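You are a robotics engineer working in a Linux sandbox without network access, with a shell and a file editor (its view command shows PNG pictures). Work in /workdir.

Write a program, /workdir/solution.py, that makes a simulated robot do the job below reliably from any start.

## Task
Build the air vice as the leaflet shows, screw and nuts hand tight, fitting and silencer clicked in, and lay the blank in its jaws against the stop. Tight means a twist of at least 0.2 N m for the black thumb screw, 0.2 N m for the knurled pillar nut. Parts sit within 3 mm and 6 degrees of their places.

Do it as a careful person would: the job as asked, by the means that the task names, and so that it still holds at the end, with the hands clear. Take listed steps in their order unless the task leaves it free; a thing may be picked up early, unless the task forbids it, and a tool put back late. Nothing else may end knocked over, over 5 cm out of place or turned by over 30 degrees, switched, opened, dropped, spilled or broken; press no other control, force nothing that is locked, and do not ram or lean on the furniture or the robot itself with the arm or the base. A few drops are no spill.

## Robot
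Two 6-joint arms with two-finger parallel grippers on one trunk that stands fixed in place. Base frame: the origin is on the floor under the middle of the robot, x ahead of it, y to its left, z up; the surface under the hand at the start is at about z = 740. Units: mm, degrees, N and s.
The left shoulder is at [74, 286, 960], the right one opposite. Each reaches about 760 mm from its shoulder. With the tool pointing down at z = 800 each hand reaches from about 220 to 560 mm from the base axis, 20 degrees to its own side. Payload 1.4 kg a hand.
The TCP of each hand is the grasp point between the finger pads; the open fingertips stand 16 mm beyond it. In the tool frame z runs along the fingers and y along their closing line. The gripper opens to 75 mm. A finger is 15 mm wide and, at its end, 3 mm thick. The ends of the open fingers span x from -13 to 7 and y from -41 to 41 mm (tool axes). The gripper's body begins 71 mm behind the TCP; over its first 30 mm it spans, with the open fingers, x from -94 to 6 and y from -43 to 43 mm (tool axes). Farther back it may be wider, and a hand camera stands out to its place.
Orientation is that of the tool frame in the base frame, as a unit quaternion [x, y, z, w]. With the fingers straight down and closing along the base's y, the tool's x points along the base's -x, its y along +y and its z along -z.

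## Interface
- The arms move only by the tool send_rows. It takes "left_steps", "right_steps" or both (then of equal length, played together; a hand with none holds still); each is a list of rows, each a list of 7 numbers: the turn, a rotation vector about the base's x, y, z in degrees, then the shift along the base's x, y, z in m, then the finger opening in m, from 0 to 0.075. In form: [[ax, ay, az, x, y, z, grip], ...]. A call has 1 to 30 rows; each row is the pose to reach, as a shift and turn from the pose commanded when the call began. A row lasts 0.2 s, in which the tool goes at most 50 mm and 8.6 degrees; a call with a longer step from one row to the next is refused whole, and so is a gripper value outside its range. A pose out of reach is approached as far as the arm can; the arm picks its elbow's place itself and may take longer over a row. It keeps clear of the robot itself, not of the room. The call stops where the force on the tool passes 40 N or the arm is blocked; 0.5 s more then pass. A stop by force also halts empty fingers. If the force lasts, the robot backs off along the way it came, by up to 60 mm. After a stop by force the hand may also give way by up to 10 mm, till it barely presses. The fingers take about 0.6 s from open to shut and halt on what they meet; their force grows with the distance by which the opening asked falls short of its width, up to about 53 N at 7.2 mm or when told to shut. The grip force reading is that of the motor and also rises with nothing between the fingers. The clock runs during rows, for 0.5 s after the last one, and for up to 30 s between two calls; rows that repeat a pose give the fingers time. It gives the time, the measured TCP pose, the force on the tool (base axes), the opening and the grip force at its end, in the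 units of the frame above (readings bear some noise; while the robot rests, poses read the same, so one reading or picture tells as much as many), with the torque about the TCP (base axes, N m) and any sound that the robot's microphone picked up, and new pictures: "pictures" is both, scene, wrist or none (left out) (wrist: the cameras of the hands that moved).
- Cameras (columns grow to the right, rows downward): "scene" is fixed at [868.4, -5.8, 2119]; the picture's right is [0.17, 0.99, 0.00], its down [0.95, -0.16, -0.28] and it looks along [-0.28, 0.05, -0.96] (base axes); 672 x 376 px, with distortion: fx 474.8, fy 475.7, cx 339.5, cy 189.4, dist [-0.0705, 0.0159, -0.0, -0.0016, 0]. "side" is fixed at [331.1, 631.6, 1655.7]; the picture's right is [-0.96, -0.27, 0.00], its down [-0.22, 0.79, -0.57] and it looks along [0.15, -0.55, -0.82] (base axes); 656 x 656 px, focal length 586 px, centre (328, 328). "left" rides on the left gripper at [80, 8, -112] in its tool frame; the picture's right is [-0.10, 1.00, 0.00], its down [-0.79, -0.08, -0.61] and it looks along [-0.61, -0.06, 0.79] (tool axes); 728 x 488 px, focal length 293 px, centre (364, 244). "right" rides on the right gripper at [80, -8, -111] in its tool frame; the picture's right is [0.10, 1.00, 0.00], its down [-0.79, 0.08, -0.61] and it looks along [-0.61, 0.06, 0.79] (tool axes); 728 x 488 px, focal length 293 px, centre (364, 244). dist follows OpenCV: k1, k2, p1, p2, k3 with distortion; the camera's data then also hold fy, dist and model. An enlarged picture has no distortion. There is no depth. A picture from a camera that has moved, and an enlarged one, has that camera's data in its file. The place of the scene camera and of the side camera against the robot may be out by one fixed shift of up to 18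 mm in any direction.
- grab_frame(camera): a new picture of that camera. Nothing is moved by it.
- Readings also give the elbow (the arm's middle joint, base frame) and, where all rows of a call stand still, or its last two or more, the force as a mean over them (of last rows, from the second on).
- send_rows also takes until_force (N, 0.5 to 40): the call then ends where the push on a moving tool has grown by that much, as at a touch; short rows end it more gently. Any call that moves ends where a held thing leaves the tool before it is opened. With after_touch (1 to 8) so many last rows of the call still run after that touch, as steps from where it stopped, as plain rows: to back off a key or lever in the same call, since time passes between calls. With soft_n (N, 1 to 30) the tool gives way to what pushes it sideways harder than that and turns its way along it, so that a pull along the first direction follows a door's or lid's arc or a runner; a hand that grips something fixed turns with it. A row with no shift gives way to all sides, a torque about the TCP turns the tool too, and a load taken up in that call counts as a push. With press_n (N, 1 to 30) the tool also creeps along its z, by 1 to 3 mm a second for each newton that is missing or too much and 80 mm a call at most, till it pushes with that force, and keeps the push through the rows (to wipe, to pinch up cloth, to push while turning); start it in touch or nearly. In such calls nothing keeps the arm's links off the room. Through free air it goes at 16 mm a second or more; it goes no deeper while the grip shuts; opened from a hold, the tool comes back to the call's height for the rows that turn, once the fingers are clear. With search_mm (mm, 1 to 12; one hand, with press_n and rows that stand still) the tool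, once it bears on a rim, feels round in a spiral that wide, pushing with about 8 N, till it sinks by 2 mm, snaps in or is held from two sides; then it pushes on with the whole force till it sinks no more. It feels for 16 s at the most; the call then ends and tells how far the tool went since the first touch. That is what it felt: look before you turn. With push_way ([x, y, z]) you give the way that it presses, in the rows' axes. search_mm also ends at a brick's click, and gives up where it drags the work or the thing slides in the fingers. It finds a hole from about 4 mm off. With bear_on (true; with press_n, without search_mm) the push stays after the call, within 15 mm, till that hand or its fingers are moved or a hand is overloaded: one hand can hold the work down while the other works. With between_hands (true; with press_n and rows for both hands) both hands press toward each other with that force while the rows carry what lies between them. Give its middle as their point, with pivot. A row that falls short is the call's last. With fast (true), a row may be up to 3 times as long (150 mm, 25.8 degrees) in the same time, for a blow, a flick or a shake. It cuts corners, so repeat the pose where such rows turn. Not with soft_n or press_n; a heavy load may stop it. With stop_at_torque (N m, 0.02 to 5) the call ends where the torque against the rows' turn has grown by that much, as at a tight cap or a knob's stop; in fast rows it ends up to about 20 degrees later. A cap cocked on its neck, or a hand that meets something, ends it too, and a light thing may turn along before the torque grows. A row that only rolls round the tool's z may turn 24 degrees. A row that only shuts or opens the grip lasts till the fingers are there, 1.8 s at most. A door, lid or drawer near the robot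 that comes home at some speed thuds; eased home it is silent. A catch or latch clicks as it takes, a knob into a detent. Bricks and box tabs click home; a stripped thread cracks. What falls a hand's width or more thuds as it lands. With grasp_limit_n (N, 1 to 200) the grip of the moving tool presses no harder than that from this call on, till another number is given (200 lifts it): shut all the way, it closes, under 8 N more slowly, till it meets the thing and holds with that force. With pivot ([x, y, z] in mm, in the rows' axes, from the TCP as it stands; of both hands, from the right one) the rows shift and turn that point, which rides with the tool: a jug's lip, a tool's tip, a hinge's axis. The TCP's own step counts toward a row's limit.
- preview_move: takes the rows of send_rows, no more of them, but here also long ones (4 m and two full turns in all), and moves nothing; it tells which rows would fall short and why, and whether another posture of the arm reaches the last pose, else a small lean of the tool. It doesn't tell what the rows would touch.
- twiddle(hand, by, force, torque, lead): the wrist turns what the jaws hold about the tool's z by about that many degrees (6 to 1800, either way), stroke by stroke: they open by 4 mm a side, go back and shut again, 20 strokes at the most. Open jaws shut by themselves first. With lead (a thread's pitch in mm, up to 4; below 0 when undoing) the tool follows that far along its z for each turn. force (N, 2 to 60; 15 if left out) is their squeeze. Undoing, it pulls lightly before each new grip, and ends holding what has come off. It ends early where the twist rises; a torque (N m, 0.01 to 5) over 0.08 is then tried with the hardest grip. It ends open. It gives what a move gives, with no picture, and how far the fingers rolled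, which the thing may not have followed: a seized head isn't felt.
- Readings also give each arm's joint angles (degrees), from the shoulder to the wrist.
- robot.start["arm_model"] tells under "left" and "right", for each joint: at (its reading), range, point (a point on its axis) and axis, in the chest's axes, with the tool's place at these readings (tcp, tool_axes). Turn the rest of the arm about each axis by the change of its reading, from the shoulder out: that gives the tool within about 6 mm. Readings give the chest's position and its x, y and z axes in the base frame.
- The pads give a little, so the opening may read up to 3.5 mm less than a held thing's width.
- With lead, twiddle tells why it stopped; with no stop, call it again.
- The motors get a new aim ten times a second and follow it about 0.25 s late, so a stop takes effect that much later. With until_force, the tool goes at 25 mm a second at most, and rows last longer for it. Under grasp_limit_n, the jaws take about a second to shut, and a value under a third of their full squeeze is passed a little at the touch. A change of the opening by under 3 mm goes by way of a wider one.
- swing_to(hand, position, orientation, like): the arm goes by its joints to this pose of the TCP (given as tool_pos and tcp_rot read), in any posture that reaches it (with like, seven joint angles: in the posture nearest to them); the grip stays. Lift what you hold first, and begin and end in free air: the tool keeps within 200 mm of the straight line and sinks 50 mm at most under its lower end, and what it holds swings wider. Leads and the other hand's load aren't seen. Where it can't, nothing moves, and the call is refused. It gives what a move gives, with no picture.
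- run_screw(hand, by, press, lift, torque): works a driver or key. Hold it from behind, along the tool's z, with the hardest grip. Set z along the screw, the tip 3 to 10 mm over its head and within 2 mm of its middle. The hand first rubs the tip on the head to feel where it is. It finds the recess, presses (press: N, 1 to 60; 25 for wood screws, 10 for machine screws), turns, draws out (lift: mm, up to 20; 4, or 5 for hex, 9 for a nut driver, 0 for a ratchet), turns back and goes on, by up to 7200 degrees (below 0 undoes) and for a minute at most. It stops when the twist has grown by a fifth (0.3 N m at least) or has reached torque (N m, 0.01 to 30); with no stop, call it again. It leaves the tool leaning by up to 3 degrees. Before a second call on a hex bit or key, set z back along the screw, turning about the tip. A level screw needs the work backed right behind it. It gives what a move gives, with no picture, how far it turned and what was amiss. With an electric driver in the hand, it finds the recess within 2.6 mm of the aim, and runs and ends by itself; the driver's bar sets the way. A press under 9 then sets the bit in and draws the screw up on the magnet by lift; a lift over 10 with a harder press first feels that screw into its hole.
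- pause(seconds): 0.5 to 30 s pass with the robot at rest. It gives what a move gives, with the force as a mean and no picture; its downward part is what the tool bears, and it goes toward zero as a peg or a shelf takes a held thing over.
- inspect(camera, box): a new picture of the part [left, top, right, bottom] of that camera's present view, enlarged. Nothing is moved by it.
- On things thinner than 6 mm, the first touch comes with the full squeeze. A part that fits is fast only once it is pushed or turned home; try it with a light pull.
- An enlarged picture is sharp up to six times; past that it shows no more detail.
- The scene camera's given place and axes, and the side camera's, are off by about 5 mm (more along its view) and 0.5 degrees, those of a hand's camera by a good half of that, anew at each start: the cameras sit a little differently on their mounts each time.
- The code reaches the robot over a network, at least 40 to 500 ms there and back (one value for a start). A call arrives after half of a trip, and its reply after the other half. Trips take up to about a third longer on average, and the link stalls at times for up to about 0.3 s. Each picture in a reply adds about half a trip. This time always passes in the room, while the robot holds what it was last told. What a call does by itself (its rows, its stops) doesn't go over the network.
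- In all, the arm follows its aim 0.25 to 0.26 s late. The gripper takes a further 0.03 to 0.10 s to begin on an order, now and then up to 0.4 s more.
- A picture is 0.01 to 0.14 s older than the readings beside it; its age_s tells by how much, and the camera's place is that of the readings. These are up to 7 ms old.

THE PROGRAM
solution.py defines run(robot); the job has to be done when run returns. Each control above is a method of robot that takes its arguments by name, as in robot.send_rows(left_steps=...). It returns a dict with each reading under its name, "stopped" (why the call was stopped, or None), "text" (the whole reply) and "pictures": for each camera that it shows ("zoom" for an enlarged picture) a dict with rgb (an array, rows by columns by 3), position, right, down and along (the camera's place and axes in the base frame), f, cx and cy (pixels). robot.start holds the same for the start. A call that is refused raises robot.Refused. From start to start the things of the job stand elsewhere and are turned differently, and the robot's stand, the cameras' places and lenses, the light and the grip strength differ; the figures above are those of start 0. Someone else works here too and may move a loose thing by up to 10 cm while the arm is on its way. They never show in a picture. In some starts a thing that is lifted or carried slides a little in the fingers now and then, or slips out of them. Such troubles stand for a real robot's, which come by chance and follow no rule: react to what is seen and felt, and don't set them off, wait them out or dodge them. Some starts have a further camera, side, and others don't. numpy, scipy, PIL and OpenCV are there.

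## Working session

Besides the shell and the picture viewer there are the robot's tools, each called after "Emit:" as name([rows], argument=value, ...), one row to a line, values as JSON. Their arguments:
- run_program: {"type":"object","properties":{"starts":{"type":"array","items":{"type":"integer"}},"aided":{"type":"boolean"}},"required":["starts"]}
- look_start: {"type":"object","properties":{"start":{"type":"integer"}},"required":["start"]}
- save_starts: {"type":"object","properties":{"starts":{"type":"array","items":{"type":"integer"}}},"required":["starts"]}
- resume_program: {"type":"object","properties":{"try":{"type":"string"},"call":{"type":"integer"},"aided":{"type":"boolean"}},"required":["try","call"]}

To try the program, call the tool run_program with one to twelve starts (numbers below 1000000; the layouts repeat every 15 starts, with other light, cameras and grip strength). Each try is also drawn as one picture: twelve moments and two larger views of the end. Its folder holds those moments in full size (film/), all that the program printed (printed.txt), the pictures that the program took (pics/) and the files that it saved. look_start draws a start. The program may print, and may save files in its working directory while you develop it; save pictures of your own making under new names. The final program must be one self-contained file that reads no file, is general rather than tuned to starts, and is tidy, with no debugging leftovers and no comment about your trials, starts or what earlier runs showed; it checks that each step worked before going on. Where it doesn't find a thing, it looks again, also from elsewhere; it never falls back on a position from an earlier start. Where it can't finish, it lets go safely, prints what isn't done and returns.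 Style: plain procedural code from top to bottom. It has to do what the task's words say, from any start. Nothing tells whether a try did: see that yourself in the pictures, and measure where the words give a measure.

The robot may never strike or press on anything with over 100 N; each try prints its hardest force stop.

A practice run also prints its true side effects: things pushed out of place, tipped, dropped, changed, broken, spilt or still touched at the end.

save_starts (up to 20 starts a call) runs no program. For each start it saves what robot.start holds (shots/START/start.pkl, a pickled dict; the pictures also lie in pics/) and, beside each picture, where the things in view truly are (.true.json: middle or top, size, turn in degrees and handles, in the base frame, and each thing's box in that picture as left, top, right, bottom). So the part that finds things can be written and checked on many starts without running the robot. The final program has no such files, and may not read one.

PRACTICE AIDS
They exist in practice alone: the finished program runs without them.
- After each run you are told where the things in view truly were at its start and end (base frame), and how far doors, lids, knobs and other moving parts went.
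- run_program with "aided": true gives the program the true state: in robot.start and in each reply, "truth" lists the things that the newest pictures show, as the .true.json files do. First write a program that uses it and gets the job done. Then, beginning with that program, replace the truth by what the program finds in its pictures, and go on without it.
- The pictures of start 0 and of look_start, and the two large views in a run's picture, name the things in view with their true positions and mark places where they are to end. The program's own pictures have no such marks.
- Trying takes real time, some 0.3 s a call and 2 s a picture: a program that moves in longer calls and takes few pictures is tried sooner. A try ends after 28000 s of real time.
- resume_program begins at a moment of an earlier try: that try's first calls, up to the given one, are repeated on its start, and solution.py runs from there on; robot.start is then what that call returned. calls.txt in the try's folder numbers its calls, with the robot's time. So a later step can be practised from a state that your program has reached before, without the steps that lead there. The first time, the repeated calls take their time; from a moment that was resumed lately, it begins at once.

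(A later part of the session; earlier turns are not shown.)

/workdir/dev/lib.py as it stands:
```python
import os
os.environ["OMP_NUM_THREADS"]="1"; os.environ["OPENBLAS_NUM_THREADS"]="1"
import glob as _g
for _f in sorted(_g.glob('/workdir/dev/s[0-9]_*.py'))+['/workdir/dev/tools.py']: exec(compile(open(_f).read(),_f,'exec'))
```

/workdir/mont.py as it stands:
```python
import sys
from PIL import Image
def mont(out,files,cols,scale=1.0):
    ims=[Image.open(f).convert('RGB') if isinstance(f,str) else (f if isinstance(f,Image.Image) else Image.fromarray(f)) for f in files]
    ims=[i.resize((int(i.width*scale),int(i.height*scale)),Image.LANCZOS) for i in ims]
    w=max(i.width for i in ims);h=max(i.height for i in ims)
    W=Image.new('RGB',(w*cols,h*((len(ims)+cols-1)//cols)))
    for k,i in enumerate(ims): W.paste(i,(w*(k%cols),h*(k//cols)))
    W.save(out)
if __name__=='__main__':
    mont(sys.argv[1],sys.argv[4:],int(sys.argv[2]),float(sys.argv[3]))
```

```bash
cd /workdir; wc dev/s*.py dev/tools.py dev/lib.py; cat solution.py
```

```text
  197   862  6585 dev/s1_geom.py
   57   611  4217 dev/s2_shapes.py
  250  1788 13581 dev/s3_vision.py
   73   596  4089 dev/s4_arm.py
  212  1536 12030 dev/s5_find.py
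  204  1333 10144 dev/s6_move.py
  200  1203 10069 dev/s7_look.py
  179  1367 10240 dev/s8_plan.py
  319  2066 16706 dev/s9_work.py
   92   383  6477 dev/tools.py
    4    13   224 dev/lib.py
 1787 11758 94362 total
import sys
sys.path.insert(0,'/workdir/dev')
from lib import *
def run(robot):
    world=restore(Spy(robot),'024_start12',177)
    th=of_kind(world.things,'screw')[0]; th['T'][2,3]=TABLE+19.1
    tighten(world,th)
    for k in range(4,9):
        checkpoint(world,'STEP %d'%k); fit_part(world,*STEPS[k])
    checkpoint(world,'end')
```

```bash
cd /workdir/dev; cat s1_geom.py s2_shapes.py
```

```text
"""Builds the air vice of the leaflet and lays the blank in its jaws.

Lengths are in mm. Poses are 4 x 4 matrices. A small motion ("twist") is a shift followed by a
rotation vector in radians, about a given pivot.
"""
import itertools
from types import SimpleNamespace

import cv2
import numpy as np
from scipy.spatial import ConvexHull
from scipy.spatial.transform import Rotation

TABLE = 740.0
UP = np.array([0.0, 0.0, 1.0])
DOWN = np.diag([-1.0, 1.0, -1.0])


# ---------------------------------------------------------------- poses

def rot(vector):
    return cv2.Rodrigues(np.asarray(vector, float))[0]


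def rotvec(R):
    return Rotation.from_matrix(R).as_rotvec()


def rx(degrees):
    return rot([np.radians(degrees), 0, 0])


def ry(degrees):
    return rot([0, np.radians(degrees), 0])


def rz(degrees):
    return rot([0, 0, np.radians(degrees)])


def pose(R=None, p=(0, 0, 0)):
    T = np.eye(4)
    if R is not None:
        T[:3, :3] = R
    T[:3, 3] = p
    return T


def inv(T):
    return pose(T[:3, :3].T, -T[:3, :3].T @ T[:3, 3])


def apply(T, points):
    return np.asarray(points, float) @ T[:3, :3].T + T[:3, 3]


def shifted(T, by):
    return pose(T[:3, :3], T[:3, 3] + by)


def about(R, pivot):
    return pose(R, pivot - R @ pivot)


def twist_pose(twist, pivot):
    return shifted(about(rot(twist[3:]), pivot), twist[:3])


def pose_twist(X, pivot):
    return np.r_[apply(X, pivot) - pivot, rotvec(X[:3, :3])]


def unit(v):
    return v / (np.linalg.norm(v, axis=-1, keepdims=True) + 1e-12)


def wrap(degrees):
    return (degrees + 180) % 360 - 180


def lean(T):
    """Degrees between a pose's z and the vertical."""
    return np.degrees(np.arccos(np.clip(T[2, 2], -1, 1)))


def heading(T):
    return np.degrees(np.arctan2(T[1, 0], T[0, 0]))


def turn_onto(a, b):
    """The least rotation that takes direction a to direction b."""
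    axis = np.cross(a, b)
    return rot(unit(axis) * np.arctan2(np.linalg.norm(axis), np.dot(a, b)))


def spread(mm, degrees, R=np.eye(3)):
    """Covariance of a twist, from standard deviations along and about the axes of R."""
    C = np.zeros((6, 6))
    C[:3, :3] = R @ np.diag(np.square(np.broadcast_to(mm, 3))) @ R.T
    C[3:, 3:] = R @ np.diag(np.square(np.radians(np.broadcast_to(degrees, 3)))) @ R.T
    return C


def lever(by):
    """Carries a twist over to a pivot that lies `by` farther on."""
    A = np.eye(6)
    A[:3, 3:] = np.cross(by, np.eye(3))
    return A


# ---------------------------------------------------------------- shapes

def hull_planes(points):
    """The outward planes of a convex piece, padded to a fixed number."""
    planes = np.unique(ConvexHull(points).equations.round(4), axis=0)
    return planes[np.arange(14) % len(planes)]


def line_points(a, b, step):
    a, b = np.asarray(a, float), np.asarray(b, float)
    count = int(np.linalg.norm(b - a) / step + 1.37)
    return a + np.outer((np.arange(count) + 0.5) / count, b - a), np.tile(unit(b - a), (count, 1))


def ring_points(F, radius, z, count):
    a = (np.arange(count) + 0.5) * 2 * np.pi / count
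    points = np.c_[radius * np.cos(a), radius * np.sin(a), np.full(count, z)]
    return apply(F, points), np.c_[-np.sin(a), np.cos(a), 0 * a] @ F[:3, :3].T


def box_creases(boxes, step):
    """Points and directions along the sharp edges of a union of boxes."""
    found = []
    for box, axis, i, j in itertools.product(boxes, range(3), (0, 1), (0, 1)):
        u, v = (axis + 1) % 3, (axis + 2) % 3
        ends = np.zeros((2, 3))
        ends[:, axis], ends[:, u], ends[:, v] = box[axis], box[u, i], box[v, j]
        points, directions = line_points(*ends, step)
        filled = 0
        for su, sv in itertools.product((-0.02, 0.02), repeat=2):
            probe = (points + su * np.eye(3)[u] + sv * np.eye(3)[v])[:, None]
            filled += ((probe > boxes[:, :, 0]) & (probe < boxes[:, :, 1])).all(2).any(1)
        found.append((points[filled % 2 == 1], directions[filled % 2 == 1]))
    return found


def shape(boxes=(), lathes=(), holes=(), lines=(), lumps=(), step=0.7):
    """A model for seeing a thing and for keeping clear of it.

    boxes: (x0, x1, y0, y1, z0, z1); lathes: (frame, [(radius, z), ...]); holes: rims as
    (x, y, z, radius); lines: pairs of points; lumps: convex point sets that show no edges.
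    """
    boxes = np.array(boxes, float).reshape(-1, 3, 2)
    edges = box_creases(boxes, step) + [line_points(a, b, step) for a, b in lines]
    pieces = [np.array(list(itertools.product(*box))) for box in boxes]
    pieces += [np.array(lump, float) for lump in lumps]
    cones = []
    for F, profile in lathes:
        edges += [ring_points(F, r, z, int(r * 9 + 4.37)) for r, z in profile]
        for (r0, z0), (r1, z1) in zip(profile, profile[1:]):
            if z1 > z0:
                pieces.append(np.vstack([ring_points(F, r0, z0, 12)[0], ring_points(F, r1, z1, 12)[0]]))
            if z1 > z0 + 2:
                cones.append((F, r0, z0, r1, z1))
    edges += [ring_points(pose(p=(x, y, 0)), r, z, int(r * 9 + 4.37)) for x, y, z, r in holes]
    edges.append((np.zeros((0, 3)), np.zeros((0, 3))))
    corners = np.vstack(pieces)
    middle = (corners.min(0) + corners.max(0)) / 2
    return dict(points=np.vstack([e[0] for e in edges]), directions=np.vstack([e[1] for e in edges]),
                gaps=np.concatenate([np.full(len(e[0]), step if np.ptp(e[1], axis=0).max() < 0.1 else 0.7)
                                     for e in edges if len(e[0])] + [[]]),
                cones=cones, pieces=pieces, planes=np.array([hull_planes(p) for p in pieces]),
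                centres=np.array([p.mean(0) for p in pieces]),
                radii=np.array([np.linalg.norm(p - p.mean(0), axis=1).max() for p in pieces]),
                corners=corners, middle=middle, radius=np.linalg.norm(corners - middle, axis=1).max())


def upright(x, y, profile):
    return pose(p=(x, y, 0)), profile


def drum(radius, z0, z1, x=0):
    return np.vstack([ring_points(pose(p=(x, 0, 0)), radius, z, 12)[0] for z in (z0, z1)])


def block(x0, x1, y0, y1, z0, z1):
    return list(itertools.product((x0, x1), (y0, y1), (z0, z1)))


def t_slot(face, way, half):
    """The boxes around a jaw's T slot, which goes in from x = face."""
    x0, x1, x2 = face, face + way * 4.07, face + way * 9.1
    boxes = [(*sorted((x0, x2)), -half, half, 0, 8.2)]
    for side in (-1, 1):
        boxes.append((*sorted((x0, x1)), *sorted((side * 4.96, side * half)), 8.2, 32))
        boxes.append((*sorted((x1, x2)), *sorted((side * 9.9, side * half)), 8.2, 32))
    return boxes


def finger(side):
    """One finger, with its flat inner face at y = 0 of the tool frame."""
    def section(x0, x1, thickness, z):
        return [(x0, 0, z), (x1, 0, z), (x1, side * thickness, z), (x0, side * thickness, z)]
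    tip, waist, root = section(-6, 5.8, 2.7, 16), section(-26.9, 6.6, 7, -11.3), section(-62, 7, 22.6, -50)
    heel = section(-60, 0, 19, -42) + section(-97, 7, 28, -55) + section(-97, 7, 28, -71)
    return shape(lumps=[tip + waist, waist + root, heel],
                 lines=[(tip[0], tip[1]), (tip[1], tip[2]), (tip[2], waist[2]), (waist[2], root[2]), (tip[0], waist[0])])


# Each thing's frame is at the middle of its foot. The base's x runs from the fixed jaw to the cylinder.
DECK, RAIL, RACK_TOP = 21.6, 27.7, 16.0
PLATE = [(-15.1, -36.5, DECK), (58.3, -36.5, DECK), (58.3, 36.5, DECK), (-15.1, 36.5, DECK)]
RACK_HOLES = [(x, -28, RACK_TOP, 5.5 if x < 0 else 4.2) for x in (-112, -67, -22, 23, 68)]
STEM = upright(0, 0, [(3.1, 0), (3.9, 0.9), (3.9, 8)])
SHAPES = dict(
    base=shape([(-135, 135, -64.9, 64.9, 0, DECK), (-15.8, 135, 36.6, 64.9, DECK, RAIL),
                (-15.8, 135, -64.9, -36.6, DECK, RAIL)],
               [upright(x, y, [(3.7, RAIL), (3.7, 49.5), (2.9, 51)]) for x in (13.1, 92.2) for y in (-52, 52)]
               + [upright(x, y, [(2.9, RAIL), (2.9, 32.8), (1.7, 34.8)]) for x in (-1.9, 28.1) for y in (-52, 52)],
               [(-116, 26, DECK, 5.1), (-116, -26, DECK, 5.1), (-116, 0, DECK, 4.2), (-54.7, 37.6, DECK, 5.1)],
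               [(PLATE[i - 1], PLATE[i]) for i in range(4)], step=2),
    rack=shape([(-135, 135, -52, 52, 0, RACK_TOP)],
               [upright(x, 28, [(3.7, RACK_TOP), (3.7, 26.6), (2.5, 28)]) for x in (-112, -58, -4, 50, 113)],
               RACK_HOLES, step=2),
    leaflet=shape(lumps=[block(0, 230, -210, 210, 0, 4) + [(150, -210, 280), (150, 210, 280)]], step=2,
                  lines=[((0, -210, 4), (0, 210, 4)), ((0, -210, 4), (20, -210, 41)), ((0, 210, 4), (20, 210, 41))]),
    spacer=shape(lathes=[upright(0, 0, [(9, 0), (9, 14)])], holes=[(0, 0, 14, 4.3), (0, 0, 0, 4.3)]),
    dowel=shape(lathes=[upright(0, 0, [(3.5, 0), (5, 1.7), (5, 28.3), (3.5, 30)])]),
    fixed=shape([(-19, 9.9, -38, 38, 0, 32)] + t_slot(19, -1, 38),
                holes=[(-5, y, z, r) for y, r in ((-26, 5.35), (0, 4.25), (26, 5.35)) for z in (0, 32)]),
    screw=shape(lathes=[upright(0, 0, [(2.8, 0), (3.9, 1.5), (3.9, 42), (8, 42), (8, 52), (13.1, 52), (13.1, 66)])]),
    slider=shape([(-10.9, 10.9, -25, 25, 0, 32), (-20, 20, 25, 36, 0, 5.7), (-20, 20, -36, -25, 0, 5.7)]
                 + t_slot(-20, 1, 25) + t_slot(20, -1, 25)),
    keeper=shape([(-24, 24, -18, 18, 0, 10)],
                 holes=[(x, 7, z, r) for x, r in ((-15.1, 3.8), (0, 4.7), (15.1, 3.8)) for z in (0, 10)]),
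    cylinder=shape([(-30, 30, -25, 25, 0, 42), (-20, 20, 25, 63, 6, 15.9), (-20, 20, -63, -25, 6, 15.9)],
                   [(pose(ry(-90), (0, 0, 20.3)), [(9.9, 30), (9.9, 31), (3.9, 31), (3.9, 74), (8.2, 74), (8.2, 78)])],
                   [(0, y, z, 4.5) for y in (-52, 52) for z in (6, 15.9)] + [(x, 0, 42, 4.25) for x in (-18, 18)]),
    nut=shape(lathes=[upright(0, 0, [(7.5, 0), (7.5, 23.8), (12.6, 23.8), (12.25, 37)])],
              holes=[(0, 0, 37, 4.3), (0, 0, 0, 4.3)]),
    soft=shape([(0, 7.6, -28, 28, 0, 40), (7.6, 11.6, -28, 28, 0, 35), (-4.7, 0, -4.4, 4.4, 10.5, 31.8),
                (-9.1, -4.7, -9.3, 9.3, 10.5, 31.8)]),
    guard=shape([(-16.4, 16.4, -25.5, 25.5, 33.6, 36.3), (-16.4, 16.4, 22.7, 25.5, 0, 33.6),
                 (-16.4, 16.4, -25.5, -22.7, 0, 33.6)]),
    silencer=shape(lathes=[STEM, upright(0, 0, [(6.8, 16), (5.2, 30.1), (4, 31.5)])], lumps=[drum(7.8, 8, 16)]),
    fitting=shape(lathes=[STEM, upright(0, 0, [(7, 16), (7, 27)])], holes=[(0, 0, 27, 2.9)], lumps=[drum(7.8, 8, 16)]),
    pin=shape(lathes=[upright(0, 0, [(3.6, 0), (5, 1.6), (5, 51.6), (5, 64.5), (3.8, 66)])]),
    blank=shape([(-32, 32, -28.2, 28.2, 0, 19)]),
    finger=finger(1),
    thumb=finger(-1),
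    palm=shape(lumps=[block(-97, 7, -45, 45, -90, -64), drum(33, -250, -90, -44)]),
    limb=shape(lumps=[block(-75, 45, -50, 50, -40, 300)]),
)
ROUND = ("dowel", "screw", "nut", "spacer", "silencer", "fitting", "pin")
```

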